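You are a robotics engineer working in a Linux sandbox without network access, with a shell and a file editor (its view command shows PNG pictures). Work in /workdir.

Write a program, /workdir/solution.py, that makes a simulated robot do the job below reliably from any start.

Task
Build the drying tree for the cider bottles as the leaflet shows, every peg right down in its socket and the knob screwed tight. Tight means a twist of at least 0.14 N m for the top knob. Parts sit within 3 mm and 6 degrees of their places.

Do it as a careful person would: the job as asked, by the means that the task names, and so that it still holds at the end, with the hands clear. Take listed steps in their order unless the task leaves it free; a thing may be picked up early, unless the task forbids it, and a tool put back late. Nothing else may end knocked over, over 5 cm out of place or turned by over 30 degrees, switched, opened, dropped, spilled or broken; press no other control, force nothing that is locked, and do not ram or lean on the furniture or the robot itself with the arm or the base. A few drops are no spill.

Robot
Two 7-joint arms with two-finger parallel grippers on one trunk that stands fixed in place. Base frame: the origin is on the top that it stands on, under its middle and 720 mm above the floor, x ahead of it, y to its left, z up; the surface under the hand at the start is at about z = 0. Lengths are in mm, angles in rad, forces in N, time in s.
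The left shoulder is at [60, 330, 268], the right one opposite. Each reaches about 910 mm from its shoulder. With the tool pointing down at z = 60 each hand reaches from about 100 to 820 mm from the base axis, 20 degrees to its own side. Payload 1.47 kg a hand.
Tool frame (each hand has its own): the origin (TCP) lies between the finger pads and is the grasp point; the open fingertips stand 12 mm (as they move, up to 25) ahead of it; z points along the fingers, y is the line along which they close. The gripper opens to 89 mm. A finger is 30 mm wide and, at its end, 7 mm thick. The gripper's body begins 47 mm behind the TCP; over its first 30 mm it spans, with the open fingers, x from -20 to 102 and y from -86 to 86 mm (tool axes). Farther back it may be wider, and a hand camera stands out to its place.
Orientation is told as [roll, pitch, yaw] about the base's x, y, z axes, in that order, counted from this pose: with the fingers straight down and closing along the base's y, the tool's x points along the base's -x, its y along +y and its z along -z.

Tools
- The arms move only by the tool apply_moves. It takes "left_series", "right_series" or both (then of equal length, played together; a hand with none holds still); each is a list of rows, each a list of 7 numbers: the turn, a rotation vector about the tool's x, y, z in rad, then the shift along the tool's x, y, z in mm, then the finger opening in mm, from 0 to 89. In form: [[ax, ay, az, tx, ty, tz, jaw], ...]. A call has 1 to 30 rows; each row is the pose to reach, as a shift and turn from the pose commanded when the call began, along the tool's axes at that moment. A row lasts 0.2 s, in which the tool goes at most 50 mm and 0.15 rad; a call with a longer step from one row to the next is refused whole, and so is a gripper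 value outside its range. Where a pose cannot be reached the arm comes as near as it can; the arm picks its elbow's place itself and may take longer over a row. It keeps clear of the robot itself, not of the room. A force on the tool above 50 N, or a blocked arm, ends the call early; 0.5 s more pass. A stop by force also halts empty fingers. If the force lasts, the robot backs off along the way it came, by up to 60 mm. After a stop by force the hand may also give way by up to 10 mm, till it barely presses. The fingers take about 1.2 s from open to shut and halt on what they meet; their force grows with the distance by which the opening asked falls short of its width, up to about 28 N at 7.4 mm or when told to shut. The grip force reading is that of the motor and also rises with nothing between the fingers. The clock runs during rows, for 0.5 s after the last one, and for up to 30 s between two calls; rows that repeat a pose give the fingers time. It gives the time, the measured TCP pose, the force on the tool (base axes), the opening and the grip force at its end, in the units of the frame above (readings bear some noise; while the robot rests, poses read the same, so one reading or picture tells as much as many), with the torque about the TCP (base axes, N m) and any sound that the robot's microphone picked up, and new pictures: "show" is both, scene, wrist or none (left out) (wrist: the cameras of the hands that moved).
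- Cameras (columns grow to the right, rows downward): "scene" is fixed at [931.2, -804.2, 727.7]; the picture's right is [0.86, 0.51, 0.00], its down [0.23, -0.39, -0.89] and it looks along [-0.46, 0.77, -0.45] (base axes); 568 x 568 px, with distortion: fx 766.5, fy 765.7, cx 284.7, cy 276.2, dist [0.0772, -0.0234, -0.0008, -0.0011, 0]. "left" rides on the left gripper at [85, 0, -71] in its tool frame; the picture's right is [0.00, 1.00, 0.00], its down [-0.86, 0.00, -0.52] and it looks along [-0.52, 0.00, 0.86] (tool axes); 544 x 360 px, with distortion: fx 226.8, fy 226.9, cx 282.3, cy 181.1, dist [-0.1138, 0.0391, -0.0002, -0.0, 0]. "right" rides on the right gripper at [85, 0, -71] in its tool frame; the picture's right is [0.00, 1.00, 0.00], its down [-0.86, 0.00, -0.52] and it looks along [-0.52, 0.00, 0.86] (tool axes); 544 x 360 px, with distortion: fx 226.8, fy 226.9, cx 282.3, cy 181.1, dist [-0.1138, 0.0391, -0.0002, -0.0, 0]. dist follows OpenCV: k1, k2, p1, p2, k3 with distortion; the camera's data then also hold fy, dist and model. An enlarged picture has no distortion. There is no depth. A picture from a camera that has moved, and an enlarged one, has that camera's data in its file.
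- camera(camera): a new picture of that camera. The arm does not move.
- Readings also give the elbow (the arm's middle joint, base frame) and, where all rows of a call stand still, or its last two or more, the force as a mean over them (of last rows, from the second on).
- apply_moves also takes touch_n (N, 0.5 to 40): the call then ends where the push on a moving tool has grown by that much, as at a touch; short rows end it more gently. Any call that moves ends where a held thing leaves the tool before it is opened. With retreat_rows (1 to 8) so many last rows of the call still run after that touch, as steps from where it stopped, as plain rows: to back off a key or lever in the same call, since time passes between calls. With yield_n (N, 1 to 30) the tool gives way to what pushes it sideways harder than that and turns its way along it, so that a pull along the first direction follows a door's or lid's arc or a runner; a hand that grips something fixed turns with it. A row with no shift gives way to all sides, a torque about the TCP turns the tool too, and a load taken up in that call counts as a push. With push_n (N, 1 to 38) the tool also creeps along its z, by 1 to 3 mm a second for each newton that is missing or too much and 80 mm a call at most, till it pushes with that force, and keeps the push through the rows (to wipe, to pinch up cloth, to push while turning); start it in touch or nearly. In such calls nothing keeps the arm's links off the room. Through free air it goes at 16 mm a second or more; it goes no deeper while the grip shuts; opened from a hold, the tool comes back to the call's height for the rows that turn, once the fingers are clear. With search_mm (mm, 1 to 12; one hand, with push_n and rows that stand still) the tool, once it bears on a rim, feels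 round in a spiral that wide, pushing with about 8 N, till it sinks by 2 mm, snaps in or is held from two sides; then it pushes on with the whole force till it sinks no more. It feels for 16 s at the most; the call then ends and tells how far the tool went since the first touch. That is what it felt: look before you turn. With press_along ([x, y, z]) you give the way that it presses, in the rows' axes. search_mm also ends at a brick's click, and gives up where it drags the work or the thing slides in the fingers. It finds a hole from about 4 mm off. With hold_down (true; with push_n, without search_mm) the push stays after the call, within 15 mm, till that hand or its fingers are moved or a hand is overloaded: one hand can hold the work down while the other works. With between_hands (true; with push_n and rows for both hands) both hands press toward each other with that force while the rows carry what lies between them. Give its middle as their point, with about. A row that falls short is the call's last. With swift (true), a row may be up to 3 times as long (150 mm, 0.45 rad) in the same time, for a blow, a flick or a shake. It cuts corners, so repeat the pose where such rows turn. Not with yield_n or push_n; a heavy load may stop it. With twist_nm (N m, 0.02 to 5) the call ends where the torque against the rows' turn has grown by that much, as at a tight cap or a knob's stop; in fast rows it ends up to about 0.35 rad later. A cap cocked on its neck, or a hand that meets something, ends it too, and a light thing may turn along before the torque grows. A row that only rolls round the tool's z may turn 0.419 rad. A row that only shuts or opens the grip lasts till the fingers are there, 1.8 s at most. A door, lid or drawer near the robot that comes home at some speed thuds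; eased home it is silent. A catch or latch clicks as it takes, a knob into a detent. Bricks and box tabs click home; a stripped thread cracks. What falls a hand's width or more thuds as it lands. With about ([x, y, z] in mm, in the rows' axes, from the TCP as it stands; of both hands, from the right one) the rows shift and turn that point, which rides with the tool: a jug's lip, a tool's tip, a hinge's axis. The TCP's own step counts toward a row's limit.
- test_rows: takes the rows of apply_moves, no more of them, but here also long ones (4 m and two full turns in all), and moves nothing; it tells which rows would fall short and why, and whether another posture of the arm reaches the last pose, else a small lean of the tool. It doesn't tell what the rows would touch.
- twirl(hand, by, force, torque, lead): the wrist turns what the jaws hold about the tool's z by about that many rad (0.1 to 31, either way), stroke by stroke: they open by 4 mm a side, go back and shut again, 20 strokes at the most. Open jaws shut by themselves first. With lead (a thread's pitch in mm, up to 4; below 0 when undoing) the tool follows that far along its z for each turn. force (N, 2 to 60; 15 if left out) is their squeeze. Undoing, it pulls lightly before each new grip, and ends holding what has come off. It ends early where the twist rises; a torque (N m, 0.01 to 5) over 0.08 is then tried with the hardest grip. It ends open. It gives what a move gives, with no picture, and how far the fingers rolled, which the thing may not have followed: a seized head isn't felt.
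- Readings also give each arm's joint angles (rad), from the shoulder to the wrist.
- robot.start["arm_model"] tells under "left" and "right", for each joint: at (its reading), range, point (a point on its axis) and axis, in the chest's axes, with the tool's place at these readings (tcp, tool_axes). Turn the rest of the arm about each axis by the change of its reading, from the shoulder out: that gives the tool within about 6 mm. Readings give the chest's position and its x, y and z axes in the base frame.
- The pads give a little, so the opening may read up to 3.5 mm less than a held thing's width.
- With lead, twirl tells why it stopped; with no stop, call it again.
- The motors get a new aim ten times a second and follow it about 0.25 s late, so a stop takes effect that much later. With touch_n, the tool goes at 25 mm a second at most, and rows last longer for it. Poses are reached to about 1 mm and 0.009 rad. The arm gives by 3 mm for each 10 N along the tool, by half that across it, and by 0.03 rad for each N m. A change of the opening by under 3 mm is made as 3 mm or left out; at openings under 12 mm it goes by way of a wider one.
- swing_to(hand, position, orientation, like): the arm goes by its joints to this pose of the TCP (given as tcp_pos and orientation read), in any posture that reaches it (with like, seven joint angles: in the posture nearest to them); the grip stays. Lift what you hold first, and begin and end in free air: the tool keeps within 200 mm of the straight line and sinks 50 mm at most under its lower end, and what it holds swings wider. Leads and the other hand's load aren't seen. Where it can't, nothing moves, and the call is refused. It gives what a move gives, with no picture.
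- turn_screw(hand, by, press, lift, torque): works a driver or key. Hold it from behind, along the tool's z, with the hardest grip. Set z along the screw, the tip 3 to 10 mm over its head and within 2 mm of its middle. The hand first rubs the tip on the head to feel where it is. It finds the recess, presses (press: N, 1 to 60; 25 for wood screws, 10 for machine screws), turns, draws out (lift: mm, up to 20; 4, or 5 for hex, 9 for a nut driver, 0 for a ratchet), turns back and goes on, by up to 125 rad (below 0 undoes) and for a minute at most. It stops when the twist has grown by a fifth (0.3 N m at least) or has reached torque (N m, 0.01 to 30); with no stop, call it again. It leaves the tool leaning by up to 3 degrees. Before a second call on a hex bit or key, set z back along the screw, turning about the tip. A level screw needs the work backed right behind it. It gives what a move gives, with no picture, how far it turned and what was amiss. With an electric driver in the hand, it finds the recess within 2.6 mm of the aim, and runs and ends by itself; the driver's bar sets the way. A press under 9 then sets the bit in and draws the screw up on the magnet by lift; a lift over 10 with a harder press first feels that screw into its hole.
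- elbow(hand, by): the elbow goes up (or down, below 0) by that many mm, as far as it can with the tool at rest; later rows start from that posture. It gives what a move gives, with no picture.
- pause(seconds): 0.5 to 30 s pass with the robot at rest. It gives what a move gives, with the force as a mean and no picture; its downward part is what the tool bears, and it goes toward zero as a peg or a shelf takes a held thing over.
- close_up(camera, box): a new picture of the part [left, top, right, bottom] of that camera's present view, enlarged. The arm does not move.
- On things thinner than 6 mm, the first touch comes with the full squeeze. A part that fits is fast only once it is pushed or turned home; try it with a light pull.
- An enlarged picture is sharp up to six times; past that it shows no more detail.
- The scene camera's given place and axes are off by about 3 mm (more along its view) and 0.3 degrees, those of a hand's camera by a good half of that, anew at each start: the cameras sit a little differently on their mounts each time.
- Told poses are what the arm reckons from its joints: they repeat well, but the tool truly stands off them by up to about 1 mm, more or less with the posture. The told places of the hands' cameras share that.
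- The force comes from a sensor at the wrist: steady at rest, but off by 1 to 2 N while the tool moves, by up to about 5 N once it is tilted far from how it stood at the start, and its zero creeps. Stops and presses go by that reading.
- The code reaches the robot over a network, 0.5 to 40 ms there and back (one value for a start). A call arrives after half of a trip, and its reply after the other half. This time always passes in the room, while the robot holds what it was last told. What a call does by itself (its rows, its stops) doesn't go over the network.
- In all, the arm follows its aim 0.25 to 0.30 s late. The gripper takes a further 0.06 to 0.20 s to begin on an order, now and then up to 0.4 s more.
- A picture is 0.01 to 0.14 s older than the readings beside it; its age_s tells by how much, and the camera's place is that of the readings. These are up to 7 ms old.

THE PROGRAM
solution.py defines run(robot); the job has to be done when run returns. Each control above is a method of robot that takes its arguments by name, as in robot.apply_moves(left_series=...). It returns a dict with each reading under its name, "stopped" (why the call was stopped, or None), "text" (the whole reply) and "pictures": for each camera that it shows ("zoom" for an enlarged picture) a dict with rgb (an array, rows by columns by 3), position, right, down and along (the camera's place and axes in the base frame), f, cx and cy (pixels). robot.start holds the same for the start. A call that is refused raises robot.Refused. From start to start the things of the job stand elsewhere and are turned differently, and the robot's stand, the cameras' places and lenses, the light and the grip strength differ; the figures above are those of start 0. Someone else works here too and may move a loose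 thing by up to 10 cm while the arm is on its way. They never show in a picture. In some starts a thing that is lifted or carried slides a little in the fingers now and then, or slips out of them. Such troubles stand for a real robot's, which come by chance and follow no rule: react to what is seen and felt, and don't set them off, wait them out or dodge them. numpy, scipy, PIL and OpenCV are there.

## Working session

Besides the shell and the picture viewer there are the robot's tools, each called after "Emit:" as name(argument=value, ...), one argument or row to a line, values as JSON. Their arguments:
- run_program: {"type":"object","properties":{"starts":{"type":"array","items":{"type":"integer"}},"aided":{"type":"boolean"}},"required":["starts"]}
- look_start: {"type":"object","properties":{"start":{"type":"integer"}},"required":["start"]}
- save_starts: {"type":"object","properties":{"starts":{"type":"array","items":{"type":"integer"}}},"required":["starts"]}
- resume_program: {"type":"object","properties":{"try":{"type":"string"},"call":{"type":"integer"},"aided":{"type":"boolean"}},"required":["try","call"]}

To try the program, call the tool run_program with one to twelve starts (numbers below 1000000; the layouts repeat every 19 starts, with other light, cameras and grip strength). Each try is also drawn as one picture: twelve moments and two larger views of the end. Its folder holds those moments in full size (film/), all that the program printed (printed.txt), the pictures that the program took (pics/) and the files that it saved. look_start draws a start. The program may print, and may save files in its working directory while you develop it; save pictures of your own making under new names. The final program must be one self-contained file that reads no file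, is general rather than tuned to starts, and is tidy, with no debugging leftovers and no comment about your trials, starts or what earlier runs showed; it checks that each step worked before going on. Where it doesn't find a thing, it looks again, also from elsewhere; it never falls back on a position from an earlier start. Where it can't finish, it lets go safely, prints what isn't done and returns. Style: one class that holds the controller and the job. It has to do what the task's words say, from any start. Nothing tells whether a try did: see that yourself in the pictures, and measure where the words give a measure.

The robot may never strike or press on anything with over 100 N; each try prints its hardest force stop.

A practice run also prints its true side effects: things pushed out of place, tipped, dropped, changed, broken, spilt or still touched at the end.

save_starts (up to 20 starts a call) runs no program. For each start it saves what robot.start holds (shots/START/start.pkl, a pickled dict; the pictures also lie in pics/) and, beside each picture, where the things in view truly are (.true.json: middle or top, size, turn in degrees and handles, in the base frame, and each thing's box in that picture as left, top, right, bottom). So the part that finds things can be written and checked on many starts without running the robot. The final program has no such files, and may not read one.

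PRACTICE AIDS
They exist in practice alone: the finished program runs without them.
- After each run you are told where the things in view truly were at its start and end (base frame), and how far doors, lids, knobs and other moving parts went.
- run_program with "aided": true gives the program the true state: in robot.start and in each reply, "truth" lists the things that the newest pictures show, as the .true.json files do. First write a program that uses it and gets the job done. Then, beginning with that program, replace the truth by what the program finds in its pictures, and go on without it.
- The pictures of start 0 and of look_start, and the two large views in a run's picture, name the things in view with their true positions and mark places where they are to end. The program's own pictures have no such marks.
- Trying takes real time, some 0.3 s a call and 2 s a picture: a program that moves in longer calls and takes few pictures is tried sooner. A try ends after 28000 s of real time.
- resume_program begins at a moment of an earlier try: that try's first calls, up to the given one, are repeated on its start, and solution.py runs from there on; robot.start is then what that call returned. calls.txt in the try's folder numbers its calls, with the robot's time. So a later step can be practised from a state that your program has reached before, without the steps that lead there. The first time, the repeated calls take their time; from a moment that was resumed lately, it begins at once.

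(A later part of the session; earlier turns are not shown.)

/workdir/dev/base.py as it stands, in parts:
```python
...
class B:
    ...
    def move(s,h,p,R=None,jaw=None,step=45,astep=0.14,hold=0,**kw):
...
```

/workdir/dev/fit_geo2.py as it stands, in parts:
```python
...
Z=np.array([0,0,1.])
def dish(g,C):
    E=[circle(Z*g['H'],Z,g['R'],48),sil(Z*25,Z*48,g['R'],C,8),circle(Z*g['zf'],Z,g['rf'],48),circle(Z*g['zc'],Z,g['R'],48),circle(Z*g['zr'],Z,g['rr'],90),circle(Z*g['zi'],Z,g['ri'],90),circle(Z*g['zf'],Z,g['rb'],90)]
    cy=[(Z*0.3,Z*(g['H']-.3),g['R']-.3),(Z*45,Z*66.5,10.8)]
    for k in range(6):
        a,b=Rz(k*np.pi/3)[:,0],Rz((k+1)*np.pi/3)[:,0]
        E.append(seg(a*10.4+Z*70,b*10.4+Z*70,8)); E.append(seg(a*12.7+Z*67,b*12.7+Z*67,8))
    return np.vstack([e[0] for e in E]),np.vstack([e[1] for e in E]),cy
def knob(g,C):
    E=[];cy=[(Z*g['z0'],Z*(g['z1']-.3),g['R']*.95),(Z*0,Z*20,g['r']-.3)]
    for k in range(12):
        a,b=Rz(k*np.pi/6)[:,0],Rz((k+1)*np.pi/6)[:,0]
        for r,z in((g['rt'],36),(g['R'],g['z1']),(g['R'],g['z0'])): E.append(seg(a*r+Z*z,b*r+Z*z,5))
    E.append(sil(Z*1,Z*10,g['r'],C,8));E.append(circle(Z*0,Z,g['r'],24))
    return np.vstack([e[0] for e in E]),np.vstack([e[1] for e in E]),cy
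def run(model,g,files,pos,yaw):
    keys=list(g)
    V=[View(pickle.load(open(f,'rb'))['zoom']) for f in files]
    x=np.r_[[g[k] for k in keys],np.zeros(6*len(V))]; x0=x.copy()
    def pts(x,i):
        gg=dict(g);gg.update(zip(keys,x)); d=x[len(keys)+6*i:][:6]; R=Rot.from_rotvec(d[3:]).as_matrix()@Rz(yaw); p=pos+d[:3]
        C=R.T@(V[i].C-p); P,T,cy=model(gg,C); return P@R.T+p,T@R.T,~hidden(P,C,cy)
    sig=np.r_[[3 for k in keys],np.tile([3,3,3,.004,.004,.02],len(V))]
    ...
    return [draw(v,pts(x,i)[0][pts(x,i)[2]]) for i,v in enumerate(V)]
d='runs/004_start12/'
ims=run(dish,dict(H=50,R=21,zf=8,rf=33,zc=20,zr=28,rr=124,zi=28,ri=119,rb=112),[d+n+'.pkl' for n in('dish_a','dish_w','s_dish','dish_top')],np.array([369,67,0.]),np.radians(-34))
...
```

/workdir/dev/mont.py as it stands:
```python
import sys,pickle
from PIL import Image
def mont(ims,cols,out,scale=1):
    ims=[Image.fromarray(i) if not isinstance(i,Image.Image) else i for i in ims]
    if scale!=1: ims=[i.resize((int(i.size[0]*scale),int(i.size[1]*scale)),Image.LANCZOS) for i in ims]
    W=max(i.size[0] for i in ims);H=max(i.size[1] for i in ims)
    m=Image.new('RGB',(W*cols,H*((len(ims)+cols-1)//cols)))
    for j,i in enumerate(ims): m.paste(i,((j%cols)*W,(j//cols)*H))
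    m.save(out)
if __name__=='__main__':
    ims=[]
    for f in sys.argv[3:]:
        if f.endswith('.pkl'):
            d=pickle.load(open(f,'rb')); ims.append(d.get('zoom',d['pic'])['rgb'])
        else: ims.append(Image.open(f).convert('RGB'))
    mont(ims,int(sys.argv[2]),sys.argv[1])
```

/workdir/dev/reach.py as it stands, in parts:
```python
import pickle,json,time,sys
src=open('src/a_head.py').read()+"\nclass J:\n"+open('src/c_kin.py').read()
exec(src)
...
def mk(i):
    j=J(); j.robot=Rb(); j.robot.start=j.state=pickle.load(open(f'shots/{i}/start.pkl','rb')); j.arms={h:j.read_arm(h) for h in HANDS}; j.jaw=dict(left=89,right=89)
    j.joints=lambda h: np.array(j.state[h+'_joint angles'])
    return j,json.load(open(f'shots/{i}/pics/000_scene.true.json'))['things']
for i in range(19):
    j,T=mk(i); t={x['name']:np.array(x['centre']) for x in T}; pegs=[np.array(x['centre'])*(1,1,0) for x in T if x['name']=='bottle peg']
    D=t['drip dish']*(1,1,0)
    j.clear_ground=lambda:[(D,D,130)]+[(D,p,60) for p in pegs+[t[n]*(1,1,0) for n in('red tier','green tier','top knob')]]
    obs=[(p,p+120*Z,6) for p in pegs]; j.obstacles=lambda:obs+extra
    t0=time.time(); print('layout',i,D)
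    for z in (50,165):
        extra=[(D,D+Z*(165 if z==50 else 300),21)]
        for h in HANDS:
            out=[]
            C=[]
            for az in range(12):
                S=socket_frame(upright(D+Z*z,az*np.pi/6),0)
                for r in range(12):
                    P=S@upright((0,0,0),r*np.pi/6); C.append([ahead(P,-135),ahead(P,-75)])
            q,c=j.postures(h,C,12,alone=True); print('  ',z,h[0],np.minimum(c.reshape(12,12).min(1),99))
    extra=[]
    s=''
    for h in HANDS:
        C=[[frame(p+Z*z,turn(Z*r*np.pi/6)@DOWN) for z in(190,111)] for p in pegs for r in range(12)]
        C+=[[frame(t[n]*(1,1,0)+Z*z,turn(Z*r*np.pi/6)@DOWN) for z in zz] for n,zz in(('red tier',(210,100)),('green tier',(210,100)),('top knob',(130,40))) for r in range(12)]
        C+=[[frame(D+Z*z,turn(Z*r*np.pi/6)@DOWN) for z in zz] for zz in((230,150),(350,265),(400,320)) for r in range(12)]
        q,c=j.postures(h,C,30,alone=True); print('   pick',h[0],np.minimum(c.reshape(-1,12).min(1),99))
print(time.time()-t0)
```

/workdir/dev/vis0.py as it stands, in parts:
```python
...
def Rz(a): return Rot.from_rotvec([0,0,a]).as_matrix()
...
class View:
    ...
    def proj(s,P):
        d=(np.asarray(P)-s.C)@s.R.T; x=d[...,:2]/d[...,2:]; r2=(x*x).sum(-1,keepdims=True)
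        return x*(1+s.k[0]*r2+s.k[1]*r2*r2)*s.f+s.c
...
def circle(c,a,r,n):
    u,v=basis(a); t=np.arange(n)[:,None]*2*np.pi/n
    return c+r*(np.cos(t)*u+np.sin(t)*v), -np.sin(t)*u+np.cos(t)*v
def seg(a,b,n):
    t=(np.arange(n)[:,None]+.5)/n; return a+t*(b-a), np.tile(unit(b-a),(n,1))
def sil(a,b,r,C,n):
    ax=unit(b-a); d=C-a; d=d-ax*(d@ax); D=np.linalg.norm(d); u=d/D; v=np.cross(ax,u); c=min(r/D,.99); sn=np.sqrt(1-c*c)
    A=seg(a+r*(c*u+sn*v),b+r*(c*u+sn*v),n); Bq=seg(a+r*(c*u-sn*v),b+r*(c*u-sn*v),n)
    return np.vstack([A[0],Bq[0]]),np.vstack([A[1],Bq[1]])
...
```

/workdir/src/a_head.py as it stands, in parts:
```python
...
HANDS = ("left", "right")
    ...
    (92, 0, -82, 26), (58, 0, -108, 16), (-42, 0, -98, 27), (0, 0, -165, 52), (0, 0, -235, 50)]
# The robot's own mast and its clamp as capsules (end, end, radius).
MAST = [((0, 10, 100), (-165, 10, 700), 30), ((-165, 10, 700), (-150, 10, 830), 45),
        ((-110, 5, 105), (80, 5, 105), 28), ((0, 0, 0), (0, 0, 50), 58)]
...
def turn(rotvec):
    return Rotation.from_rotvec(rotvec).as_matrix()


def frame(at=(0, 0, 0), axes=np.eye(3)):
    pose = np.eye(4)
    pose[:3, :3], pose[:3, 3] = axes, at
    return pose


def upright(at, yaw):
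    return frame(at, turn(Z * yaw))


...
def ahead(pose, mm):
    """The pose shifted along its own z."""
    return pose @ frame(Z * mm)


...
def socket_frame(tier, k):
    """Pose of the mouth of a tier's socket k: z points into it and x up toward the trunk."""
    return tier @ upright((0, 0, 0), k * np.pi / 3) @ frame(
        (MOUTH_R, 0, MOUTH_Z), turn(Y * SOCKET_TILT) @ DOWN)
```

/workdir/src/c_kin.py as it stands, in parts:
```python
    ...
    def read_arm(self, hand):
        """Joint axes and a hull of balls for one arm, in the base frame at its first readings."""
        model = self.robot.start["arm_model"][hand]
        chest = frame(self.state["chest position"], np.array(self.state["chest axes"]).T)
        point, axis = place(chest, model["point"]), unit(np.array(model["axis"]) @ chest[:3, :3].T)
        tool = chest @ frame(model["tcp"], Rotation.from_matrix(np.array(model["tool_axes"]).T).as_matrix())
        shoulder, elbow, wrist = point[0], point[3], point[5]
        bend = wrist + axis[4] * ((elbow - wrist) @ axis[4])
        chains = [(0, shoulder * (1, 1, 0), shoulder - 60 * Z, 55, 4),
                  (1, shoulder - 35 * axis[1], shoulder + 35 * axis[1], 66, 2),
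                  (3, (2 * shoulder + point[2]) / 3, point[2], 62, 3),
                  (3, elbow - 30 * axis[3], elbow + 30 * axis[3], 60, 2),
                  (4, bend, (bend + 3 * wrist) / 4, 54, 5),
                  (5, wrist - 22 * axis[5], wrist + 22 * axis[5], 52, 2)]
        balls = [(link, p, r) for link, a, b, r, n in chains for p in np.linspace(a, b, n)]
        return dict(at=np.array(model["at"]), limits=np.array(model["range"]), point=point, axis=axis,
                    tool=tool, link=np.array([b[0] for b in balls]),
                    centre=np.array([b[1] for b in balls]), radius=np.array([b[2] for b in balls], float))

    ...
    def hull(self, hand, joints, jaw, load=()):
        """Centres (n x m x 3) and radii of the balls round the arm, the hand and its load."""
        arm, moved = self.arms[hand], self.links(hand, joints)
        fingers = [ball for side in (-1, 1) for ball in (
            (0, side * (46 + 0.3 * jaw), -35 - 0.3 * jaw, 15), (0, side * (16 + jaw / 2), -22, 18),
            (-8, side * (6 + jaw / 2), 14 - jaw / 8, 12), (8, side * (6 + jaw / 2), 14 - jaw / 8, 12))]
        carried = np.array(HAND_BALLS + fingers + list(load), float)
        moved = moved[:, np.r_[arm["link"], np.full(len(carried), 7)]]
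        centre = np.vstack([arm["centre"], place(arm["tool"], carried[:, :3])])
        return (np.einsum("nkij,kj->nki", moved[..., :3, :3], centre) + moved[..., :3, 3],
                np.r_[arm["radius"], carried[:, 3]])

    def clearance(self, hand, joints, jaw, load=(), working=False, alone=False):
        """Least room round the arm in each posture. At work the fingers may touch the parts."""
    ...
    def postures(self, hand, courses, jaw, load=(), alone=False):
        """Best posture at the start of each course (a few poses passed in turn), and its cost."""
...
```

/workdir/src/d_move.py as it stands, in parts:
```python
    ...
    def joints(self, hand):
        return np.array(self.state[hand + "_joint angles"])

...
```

Emit:
resume_program(
  try="006_start18",
  call=63,
  aided=true,
)

```text
start 18: the program ran to its end; ended at 102 s after 6 calls; force stops 0; side effects: tree peg2 is still touched; picture: runs/007_start18/film.png
truly, at the start (base frame, mm): drip dish middle [428.0, 28.0, 35.0], turned -11.0 degrees; red tier middle [273.0, -261.0, 68.0], turned 43.0 degrees; green tier middle [654.0, 158.0, 63.0], turned -124.0 degrees; bottle peg middle [106.0, -169.0, 66.0], turned 37.0 degrees; bottle peg middle [147.0, -138.0, 66.0], turned 37.0 degrees; bottle peg middle [189.0, -107.0, 66.0], turned 37.0 degrees; bottle peg middle [75.0, -128.0, 66.0], turned 37.0 degrees; bottle peg middle [116.0, -96.0, 66.0], turned 37.0 degrees; bottle peg middle [158.0, -65.0, 66.0], turned 37.0 degrees; bottle peg middle [471.0, 326.0, 66.0], turned 40.0 degrees; bottle peg middle [510.0, 360.0, 66.0], turned 40.0 degrees; bottle peg middle [550.0, 393.0, 66.0], turned 40.0 degrees; bottle peg middle [437.0, 366.0, 66.0], turned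 40.0 degrees; bottle peg middle [477.0, 399.0, 66.0], turned 40.0 degrees; bottle peg middle [516.0, 433.0, 66.0], turned 40.0 degrees; top knob middle [673.0, 349.0, 18.0], turned 73.0 degrees
truly, at the end (base frame, mm): drip dish middle [428.0, 28.0, 35.0], turned -11.0 degrees; red tier middle [428.0, 28.0, 118.0], turned -10.0 degrees; green tier middle [654.0, 158.0, 63.0], turned -124.0 degrees; bottle peg middle [106.0, -169.0, 66.0], turned 37.0 degrees; bottle peg middle [387.0, -21.0, 121.0], turned -86.0 degrees; bottle peg middle [454.0, -40.0, 130.0], turned -26.0 degrees; bottle peg middle [75.0, -128.0, 66.0], turned 37.0 degrees; bottle peg middle [116.0, -96.0, 66.0], turned 37.0 degrees; bottle peg middle [158.0, -65.0, 66.0], turned 37.0 degrees; bottle peg middle [471.0, 326.0, 66.0], turned 40.0 degrees; bottle peg middle [510.0, 360.0, 66.0], turned 40.0 degrees; bottle peg middle [550.0, 393.0, 66.0], turned 40.0 degrees; bottle peg middle [437.0, 366.0, 66.0], turned 40.0 degrees; bottle peg middle [477.0, 399.0, 66.0], turned 40.0 degrees; bottle peg middle [516.0, 433.0, 66.0], turned 40.0 degrees; top knob middle [673.0, 349.0, 18.0], turned 73.0 degrees
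```

```bash
cd /workdir; cut -c1-260 runs/007_start18/log.txt | grep -v "^\['st"; head -1 runs/007_start18/log.txt | grep -o arm_model
```

```text
  82.8 apply r {'push_n': 15} [364.7, -45.4, 168.7] [-0.545, -0.291, 1.988] F [-6.8, -4.9, 10.2] M [0.08, 0.06, 0.1] w 12.0 27.3  
   moved [-0.18  0.05  5.65] Ftool [ -1.27   1.69 -13.03] [([382.0, -26.0, 132.0], -88.0, 35), ([428.0, 28.0, 35.0], -11.0, 0), ([428.0, 28.0, 118.0], -10.0, 0)]
  86.5 apply r {'push_n': 20} [369.9, -40.2, 157.7] [-0.544, -0.293, 1.99] F [-10.6, -8.3, 15.5] M [0.05, 0.14, 0.11] w 12.0 28.1  
   moved [ 0.44  0.04 18.86] Ftool [ -1.35   3.01 -20.26] [([387.0, -21.0, 121.0], -87.0, 35), ([428.0, 28.0, 35.0], -11.0, 0), ([428.0, 28.0, 118.0], -10.0, 0)]
  90.3 apply r {'push_n': 25} [372.4, -38.1, 152.6] [-0.546, -0.29, 1.985] F [-9.4, -10.4, 17.6] M [-0.03, 0.07, 0.0] w 12.0 28.0  
   moved [ 1.03  0.03 24.89] Ftool [  0.47   1.32 -22.46] [([387.0, -21.0, 121.0], -87.0, 35), ([428.0, 28.0, 35.0], -11.0, 0), ([428.0, 28.0, 118.0], -10.0, 0)]
  94.1 apply r {'push_n': 30} [380.0, -28.9, 135.1] [-0.548, -0.292, 1.987] F [-10.3, -10.9, 18.3] M [-0.11, 0.08, -0.02] w 12.0 28.0  
   moved [ 0.95  0.38 46.07] Ftool [  0.29   1.8  -23.59] [([387.0, -21.0, 121.0], -86.0, 35), ([428.0, 28.0, 35.0], -11.0, 0), ([428.0, 28.0, 118.0], -10.0, 0)]
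  97.8 apply r {'push_n': 35} [381.6, -27.3, 131.1] [-0.553, -0.292, 1.99] F [-18.5, -17.2, 32.1] M [-0.09, 0.19, 0.08] w 12.0 27.8  
   moved [ 1.32  0.68 50.64] Ftool [ -1.41   2.95 -40.72] [([387.0, -22.0, 121.0], -86.0, 36), ([428.0, 28.0, 35.0], -11.0, 0), ([428.0, 28.0, 118.0], -10.0, 1)]
  101.6 apply r {'push_n': 38} [381.7, -27.3, 131.1] [-0.553, -0.292, 1.99] F [-16.8, -15.8, 31.9] M [-0.02, 0.05, 0.09] w 12.0 27.0  
   moved [ 1.35  0.6  50.68] Ftool [ -1.91   1.34 -39.29] [([387.0, -21.0, 121.0], -86.0, 35), ([428.0, 28.0, 35.0], -11.0, 0), ([428.0, 28.0, 118.0], -10.0, 0)]
arm_model
```

```bash
cd /workdir
python3 - <<'E'
s=open('dev/reach.py').read()
s=s[:s.index('for i in range(19)')]
s+='''
for i in range(19):
    j,T=mk(i); t={x['name']:np.array(x['centre']) for x in T}; pegs=[np.array(x['centre'])*(1,1,0) for x in T if x['name']=='bottle peg']
    D=t['drip dish']*(1,1,0); yaw=np.radians(T[0]['yaw'])
    j.clear_ground=lambda:[(D,D,130)]+[(D,p,60) for p in pegs+[t[n]*(1,1,0) for n in('red tier','green tier','top knob')]]
    obs=[(p,p+120*Z,6) for p in pegs]; j.obstacles=lambda:obs+extra
    line=f'{i:2d} '
    for z,yy in ((50,0),(165,np.pi/6)):
      for k in range(6):
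        tier=upright(D+Z*z,yaw+yy)
        extra=[(D,D+Z*(180 if z==50 else 300),21)]+[(socket_frame(tier,m)[:3,3],ahead(socket_frame(tier,m),-85)[:3,3],6) for m in range(6) if m!=k]
        S=socket_frame(tier,k)
        for beta in (0,10,18,26,35):
            res={}
            for h in HANDS:
                C=[]
                for sg in ((1,-1) if beta else (1,)):
                  for r in range(18):
                    P=S@upright((0,0,0),r*np.pi/9); G=frame((0,0,0),turn(Y*sg*np.radians(beta))); C.append([ahead(P,d)@G for d in(-135,-75,-43)])
                q,c=j.postures(h,C,12,alone=True); res[h]=c.min()
            if min(res.values())<7: break
        h=min(res,key=res.get)
        line+=f"{'B' if max(res.values())<7 else h[0]}{beta if beta else ''}({min(res[h],99):.0f}) "
      line+='| '
    print(line,flush=True)
'''
open('dev/reach2.py','w').write(s)
E
export OMP_NUM_THREADS=1; time python3 dev/reach2.py; cd runs/006_start18;  python3 ../../dev/mont.py ../../tmp/a.png 3 red_hover.pkl red_on.pkl peg2_pre.pkl peg2_in.pkl peg1_in.pkl peg6_in.pkl green_hover.pkl knob_pre.pkl peg6_done.pkl
```

```text
 0 l35(4) B(1) B(0) l(0) l(0) l10(2) | B(0) B(0) B(0) l(0) l(0) r18(4) | 
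 1 B(0) B(0) B(0) l(0) l(3) B(0) | B(0) B(0) l(0) l(0) r(0) B(0) | 
 2 B(0) B(0) B(0) l(0) l(2) r(0) | B(0) B(0) l(0) l(0) r10(0) B(0) | 
 3 B(0) B(0) B(0) r(0) l(0) l(0) | B(0) B(0) r(0) r10(0) l(0) l(0) | 
 4 B(0) l(0) l(0) l(5) B(0) B(0) | l10(0) l(0) l(0) r(0) B(0) B(0) | 
 5 B(0) B(0) l(1) l(0) B(0) B(0) | B(0) r(0) l(0) l(0) B(0) B(0) | 
 6 l(0) l(2) B(0) B(0) B(0) l(0) | l(0) r(0) B(0) B(0) r(0) l(0) | 
 7 l(0) l(1) r(1) B(0) B(0) l(0) | l(0) l10(1) B(0) B(0) B(0) l(0) | 
 8 B(0) l(0) l(0) r(0) B(0) B(0) | B(0) l(0) l(0) r(0) B(0) B(0) | 
 9 l(0) r(0) B(0) B(0) B(0) l(0) | l(0) r(0) B(0) B(0) r(0) l(0) | 
10 B(0) B(0) B10(0) l(0) l(1) B(0) | B(0) r(0) l(0) l(0) B(0) B(0) | 
11 l(0) l(1) r(0) B(0) B(0) B(0) | l(0) B10(0) B(0) B(0) r(0) l(0) | 
12 B(0) l(0) l(0) r(0) B(0) B(0) | l(0) l(0) l(1) B(0) B(0) r(0) | 
13 B(0) B(0) l(0) l(1) l35(99) r10(3) | B(0) l(0) l(0) l(3) l35(99) B(0) | 
14 r(0) B(0) B(0) B(0) l(0) l(0) | r(0) B(0) B(0) l10(0) l(0) l(0) | 
15 l(0) l(1) r(0) B(0) B(0) l(0) | l(0) B10(0) B(0) B(0) r(0) l(0) | 
16 l(0) B(0) B(0) B(0) B(0) l(0) | l(0) B(0) B(0) B(0) r(0) l(0) | 
17 r(0) B(0) B(0) B(0) l(0) l(0) | B(0) B(0) B(0) r(0) l(0) l(0) | 
18 B10(0) l(0) B(0) B(0) B(0) r(0) | l10(0) l(0) B(0) B(0) B(0) r(0) | 
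real	0m21.361s
user	0m20.593s
sys	0m0.667s
```

View /workdir/tmp/a.png

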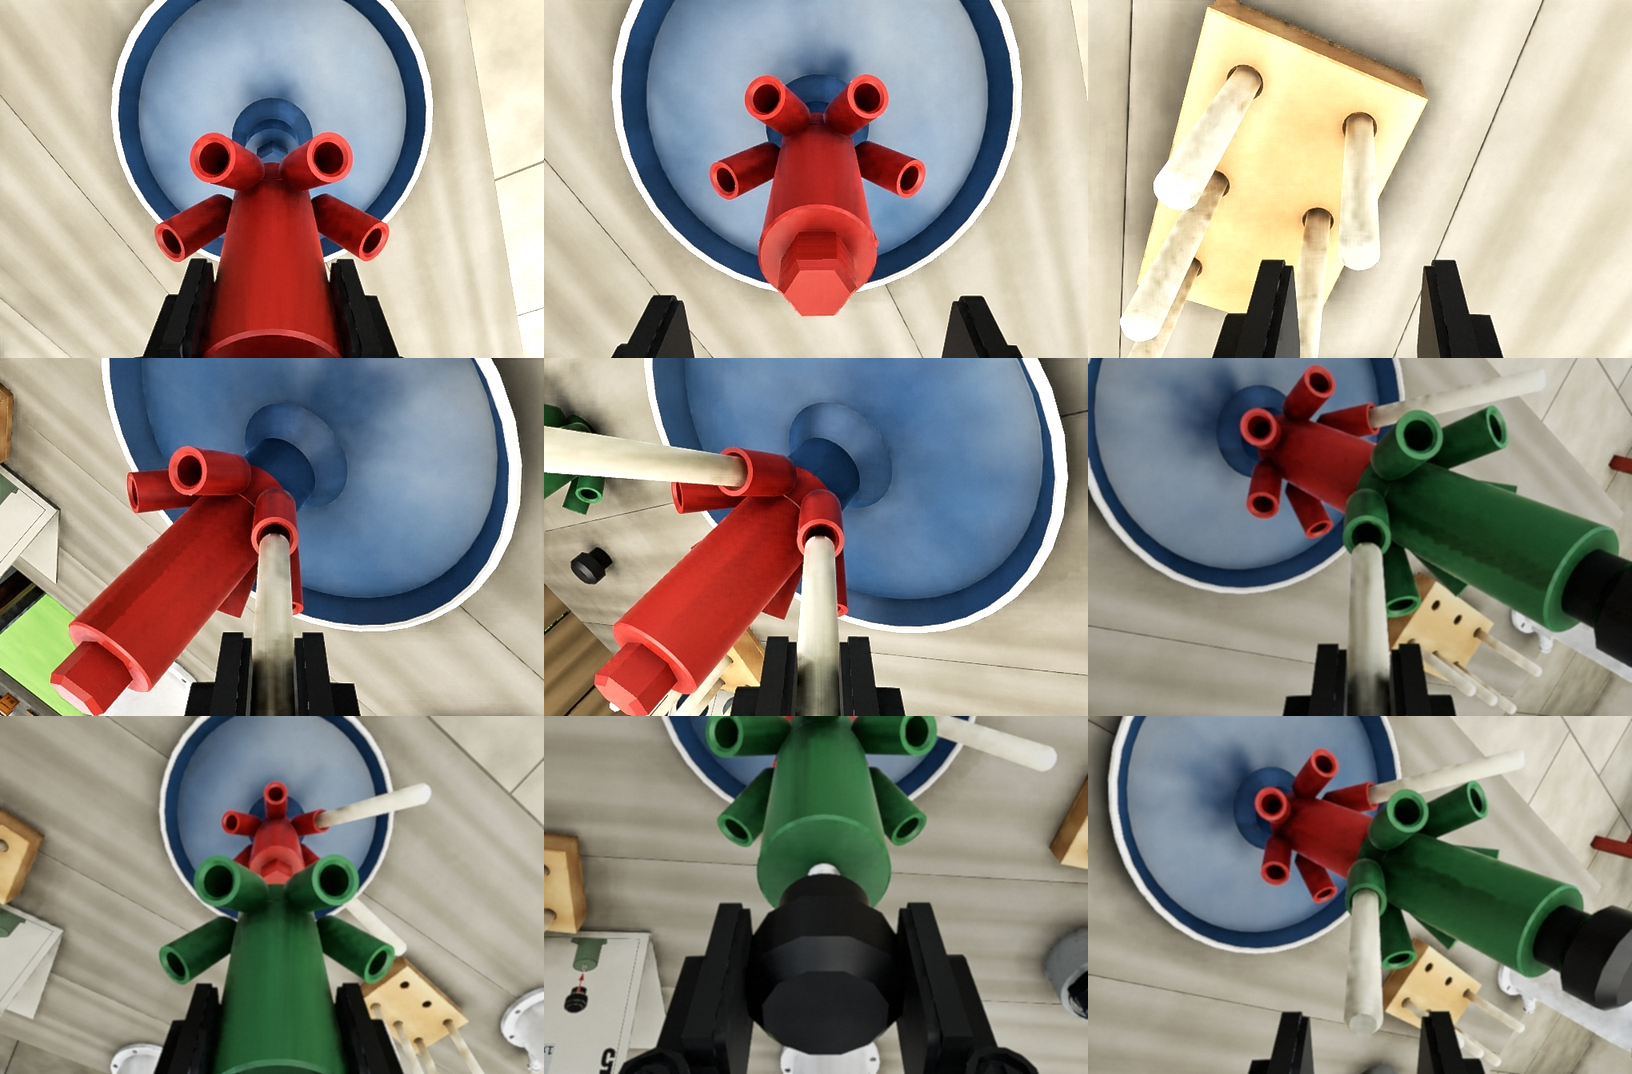

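```bash
cd /workdir; python3 - <<'E'
s=open('src/c_kin.py').read()
a=s.index('        chains = ['); b=s.index('        balls = [')
s=s[:a]+'''        chains = [(0, shoulder * (1, 1, 0), shoulder, 50, 6),
                  (2, shoulder + 60 * axis[1], shoulder + 60 * axis[1] + 0.3 * (point[2] - shoulder), 52, 2),
                  (3, (shoulder + point[2]) / 2, point[2], 54, 3),
                  (3, elbow - 40 * axis[3], elbow + 40 * axis[3], 52, 2),
                  (4, bend, (bend + 3 * wrist) / 4, 50, 5),
                  (5, wrist - 25 * axis[5], wrist + 25 * axis[5], 48, 2)]
'''+s[b:]
open('src/c_kin.py','w').write(s)
s=open('src/a_head.py').read()
a=s.index('HAND_BALLS'); b=s.index("# The robot's own mast")
s=s[:a]+'''HAND_BALLS = [(0, y, z, r) for y in (-24, 24) for z, r in ((-72, 29), (-118, 36))] + [
    (92, 0, -82, 24), (58, 0, -108, 14), (-36, 0, -98, 25), (0, 0, -168, 48), (0, 0, -238, 47)]
'''+s[b:]
open('src/a_head.py','w').write(s)
s=open('dev/reach.py').read()
s=s[:s.index('for i in range(19)')]
open('dev/jlib.py','w').write(s)
E
cat > dev/ov.py <<'E'
exec(open('dev/jlib.py').read())
sys.path.insert(0,'dev'); from vis0 import View; from mont import mont
ims=[]
for i in (9,11,4,13,0,15):
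    j,T=mk(i); v=View(j.state['pictures']['scene']); im=cv2.resize(v.rgb,None,fx=1.2,fy=1.2)
    for h,col in(('left',(255,0,0)),('right',(0,0,255))):
        c,r=j.hull(h,j.joints(h),89)
        for p,rr in zip(c[0],r):
            z=(p-v.C)@v.R[2]; cv2.circle(im,tuple(int(x*1.2) for x in v.proj(p)),int(rr*v.f[0]/z*1.2),col,1)
    for a,b,rr in MAST:
        for p in np.linspace(a,b,5):
            z=(p-v.C)@v.R[2]; cv2.circle(im,tuple(int(x*1.2) for x in v.proj(p)),int(rr*v.f[0]/z*1.2),(0,255,0),1)
    ims.append(im[:480])
mont(ims,3,'tmp/a.png',0.9)
E
python3 dev/ov.py
```

```text
(no output)
```

View /workdir/tmp/a.png

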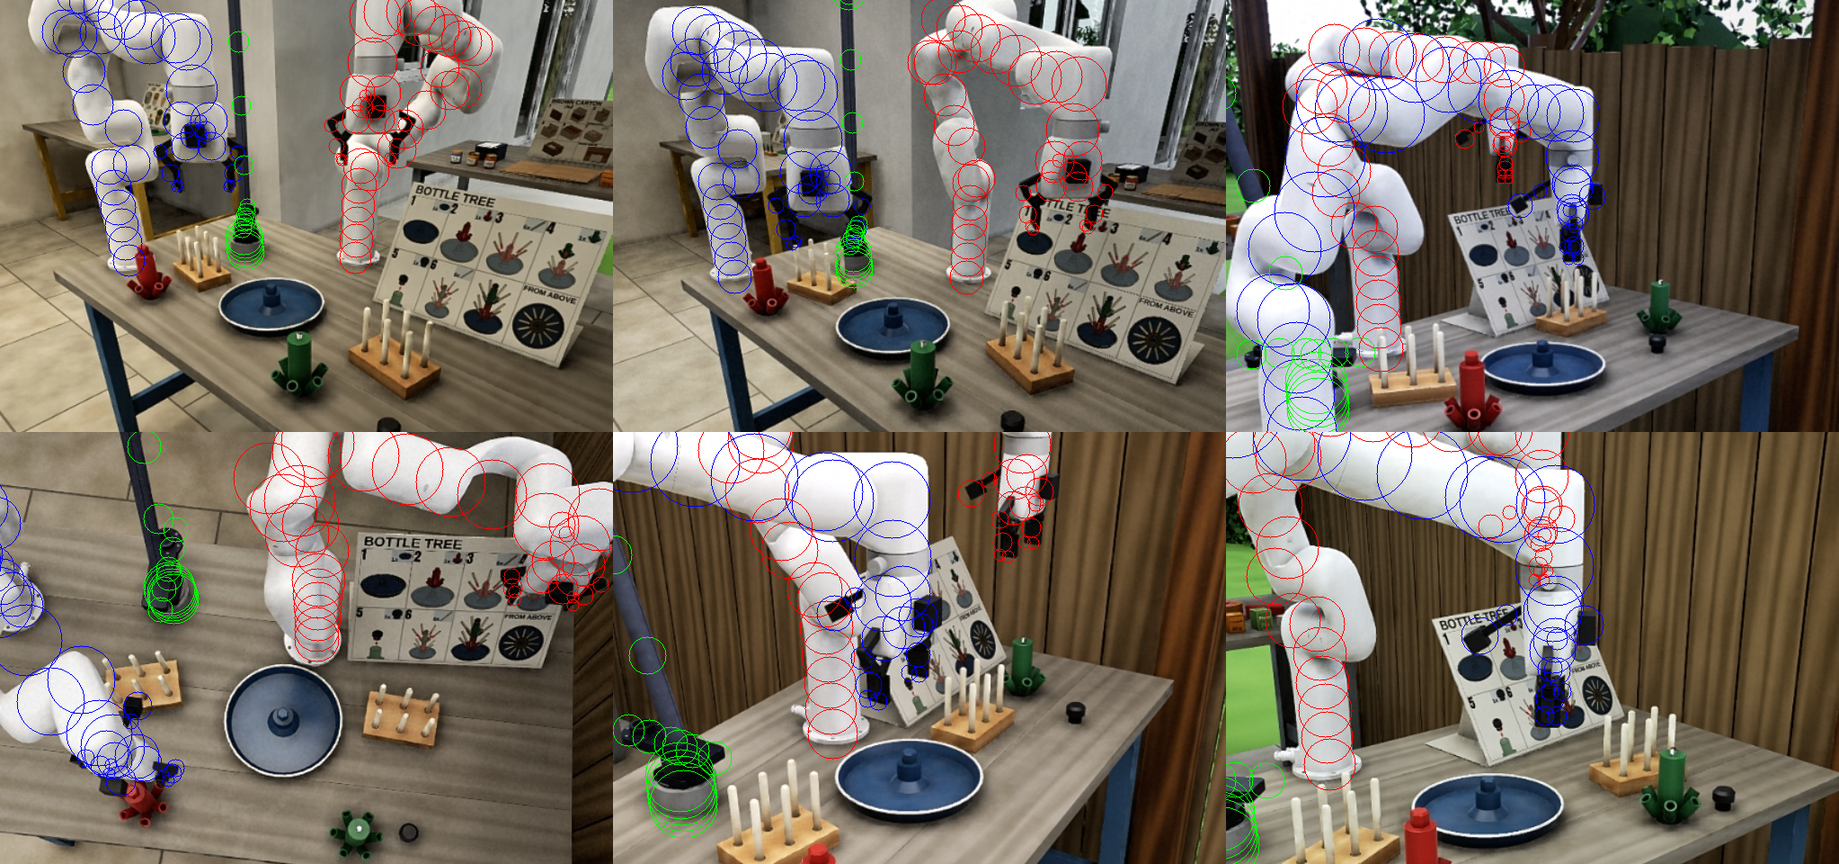

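```bash
cd /workdir
python3 - <<'E'
s=open('dev/fit_geo2.py').read()
s=s[:s.index("d='runs/004")]
s+='''
def dish(g,C):
    E=[circle(Z*50,Z,21,48),sil(Z*25,Z*48,21,C,8),circle(Z*g['zf'],Z,g['rf'],48),circle(Z*g['zc'],Z,21,48),circle(Z*g['zr'],Z,g['rr'],90),circle(Z*g['zi'],Z,g['ri'],90),circle(Z*g['zf'],Z,g['rb'],90)]
    cy=[(Z*0.3,Z*(50-.3),21-.3),(Z*45,Z*66.5,10.8)]
    for k in range(6):
        a,b=Rz(k*np.pi/3+np.pi/6)[:,0],Rz((k+1)*np.pi/3+np.pi/6)[:,0]
        E.append(seg(a*10.4+Z*70,b*10.4+Z*70,8)); E.append(seg(a*12.7+Z*67,b*12.7+Z*67,8))
    return np.vstack([e[0] for e in E]),np.vstack([e[1] for e in E]),cy
def rack(g,C):
    E=[];cy=[]
    c=[np.array([sx*g['L'],sy*g['W'],30]) for sx,sy in((1,1),(-1,1),(-1,-1),(1,-1))]
    for k in range(4): E.append(seg(c[k],c[(k+1)%4],30))
    for x in(-52,0,52):
        for y in(-26,26):
            p=np.array([x,y,0.]); E+=[circle(p+30*Z,Z,g['h'],20),sil(p+35*Z,p+120*Z,g['r'],C,14),circle(p+126*Z,Z,g['rt'],16),circle(p+g['zc']*Z,Z,6,16)]; cy.append((p,p+123*Z,5.7))
    return np.vstack([e[0] for e in E]),np.vstack([e[1] for e in E]),cy
d='runs/004_start12/'
ims=run(dish,dict(zf=6,rf=34,zc=21,zr=25,rr=124,zi=24,ri=120,rb=111),[d+n+'.pkl' for n in('dish_a','dish_w','s_dish','dish_top')],np.array([369,67,0.]),np.radians(-34))
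ims+=run(rack,dict(L=78,W=48,h=7.8,r=6,rt=4,zc=123),[d+n+'.pkl' for n in('pegA','s_peg','s_red')],np.array([165.3,-84.7,0.]),np.radians(50))
mont([ims[0],ims[1],ims[2][200:916],ims[4],ims[5][:716]],3,'tmp/a.png',0.55)
'''
open('dev/fit_geo3.py','w').write(s)
E
OMP_NUM_THREADS=1 python3 dev/fit_geo3.py
```

```text
{'zf': 7.22, 'rf': 33.96, 'zc': 22.07, 'zr': 24.73, 'rr': 120.64, 'zi': 24.76, 'ri': 120.6, 'rb': 111.58} 0.18458448444652742
[[-1.198 -0.028 -1.158 -0.    -0.001  0.001]
 [-0.033  0.469 -4.024 -0.     0.     0.001]
 [-2.009  3.157  3.208  0.008 -0.001  0.001]
 [-1.132  0.397 -0.946 -0.001  0.002  0.001]]
{'L': 75.1, 'W': 48.08, 'h': 7.31, 'r': 5.92, 'rt': 4.25, 'zc': 123.8} 0.3878128455286677
[[-1.325  0.381 -1.287 -0.     0.006 -0.003]
 [-0.823 -1.037  3.65  -0.    -0.001  0.002]
 [-0.978  0.665  2.738  0.005  0.001  0.001]]
```

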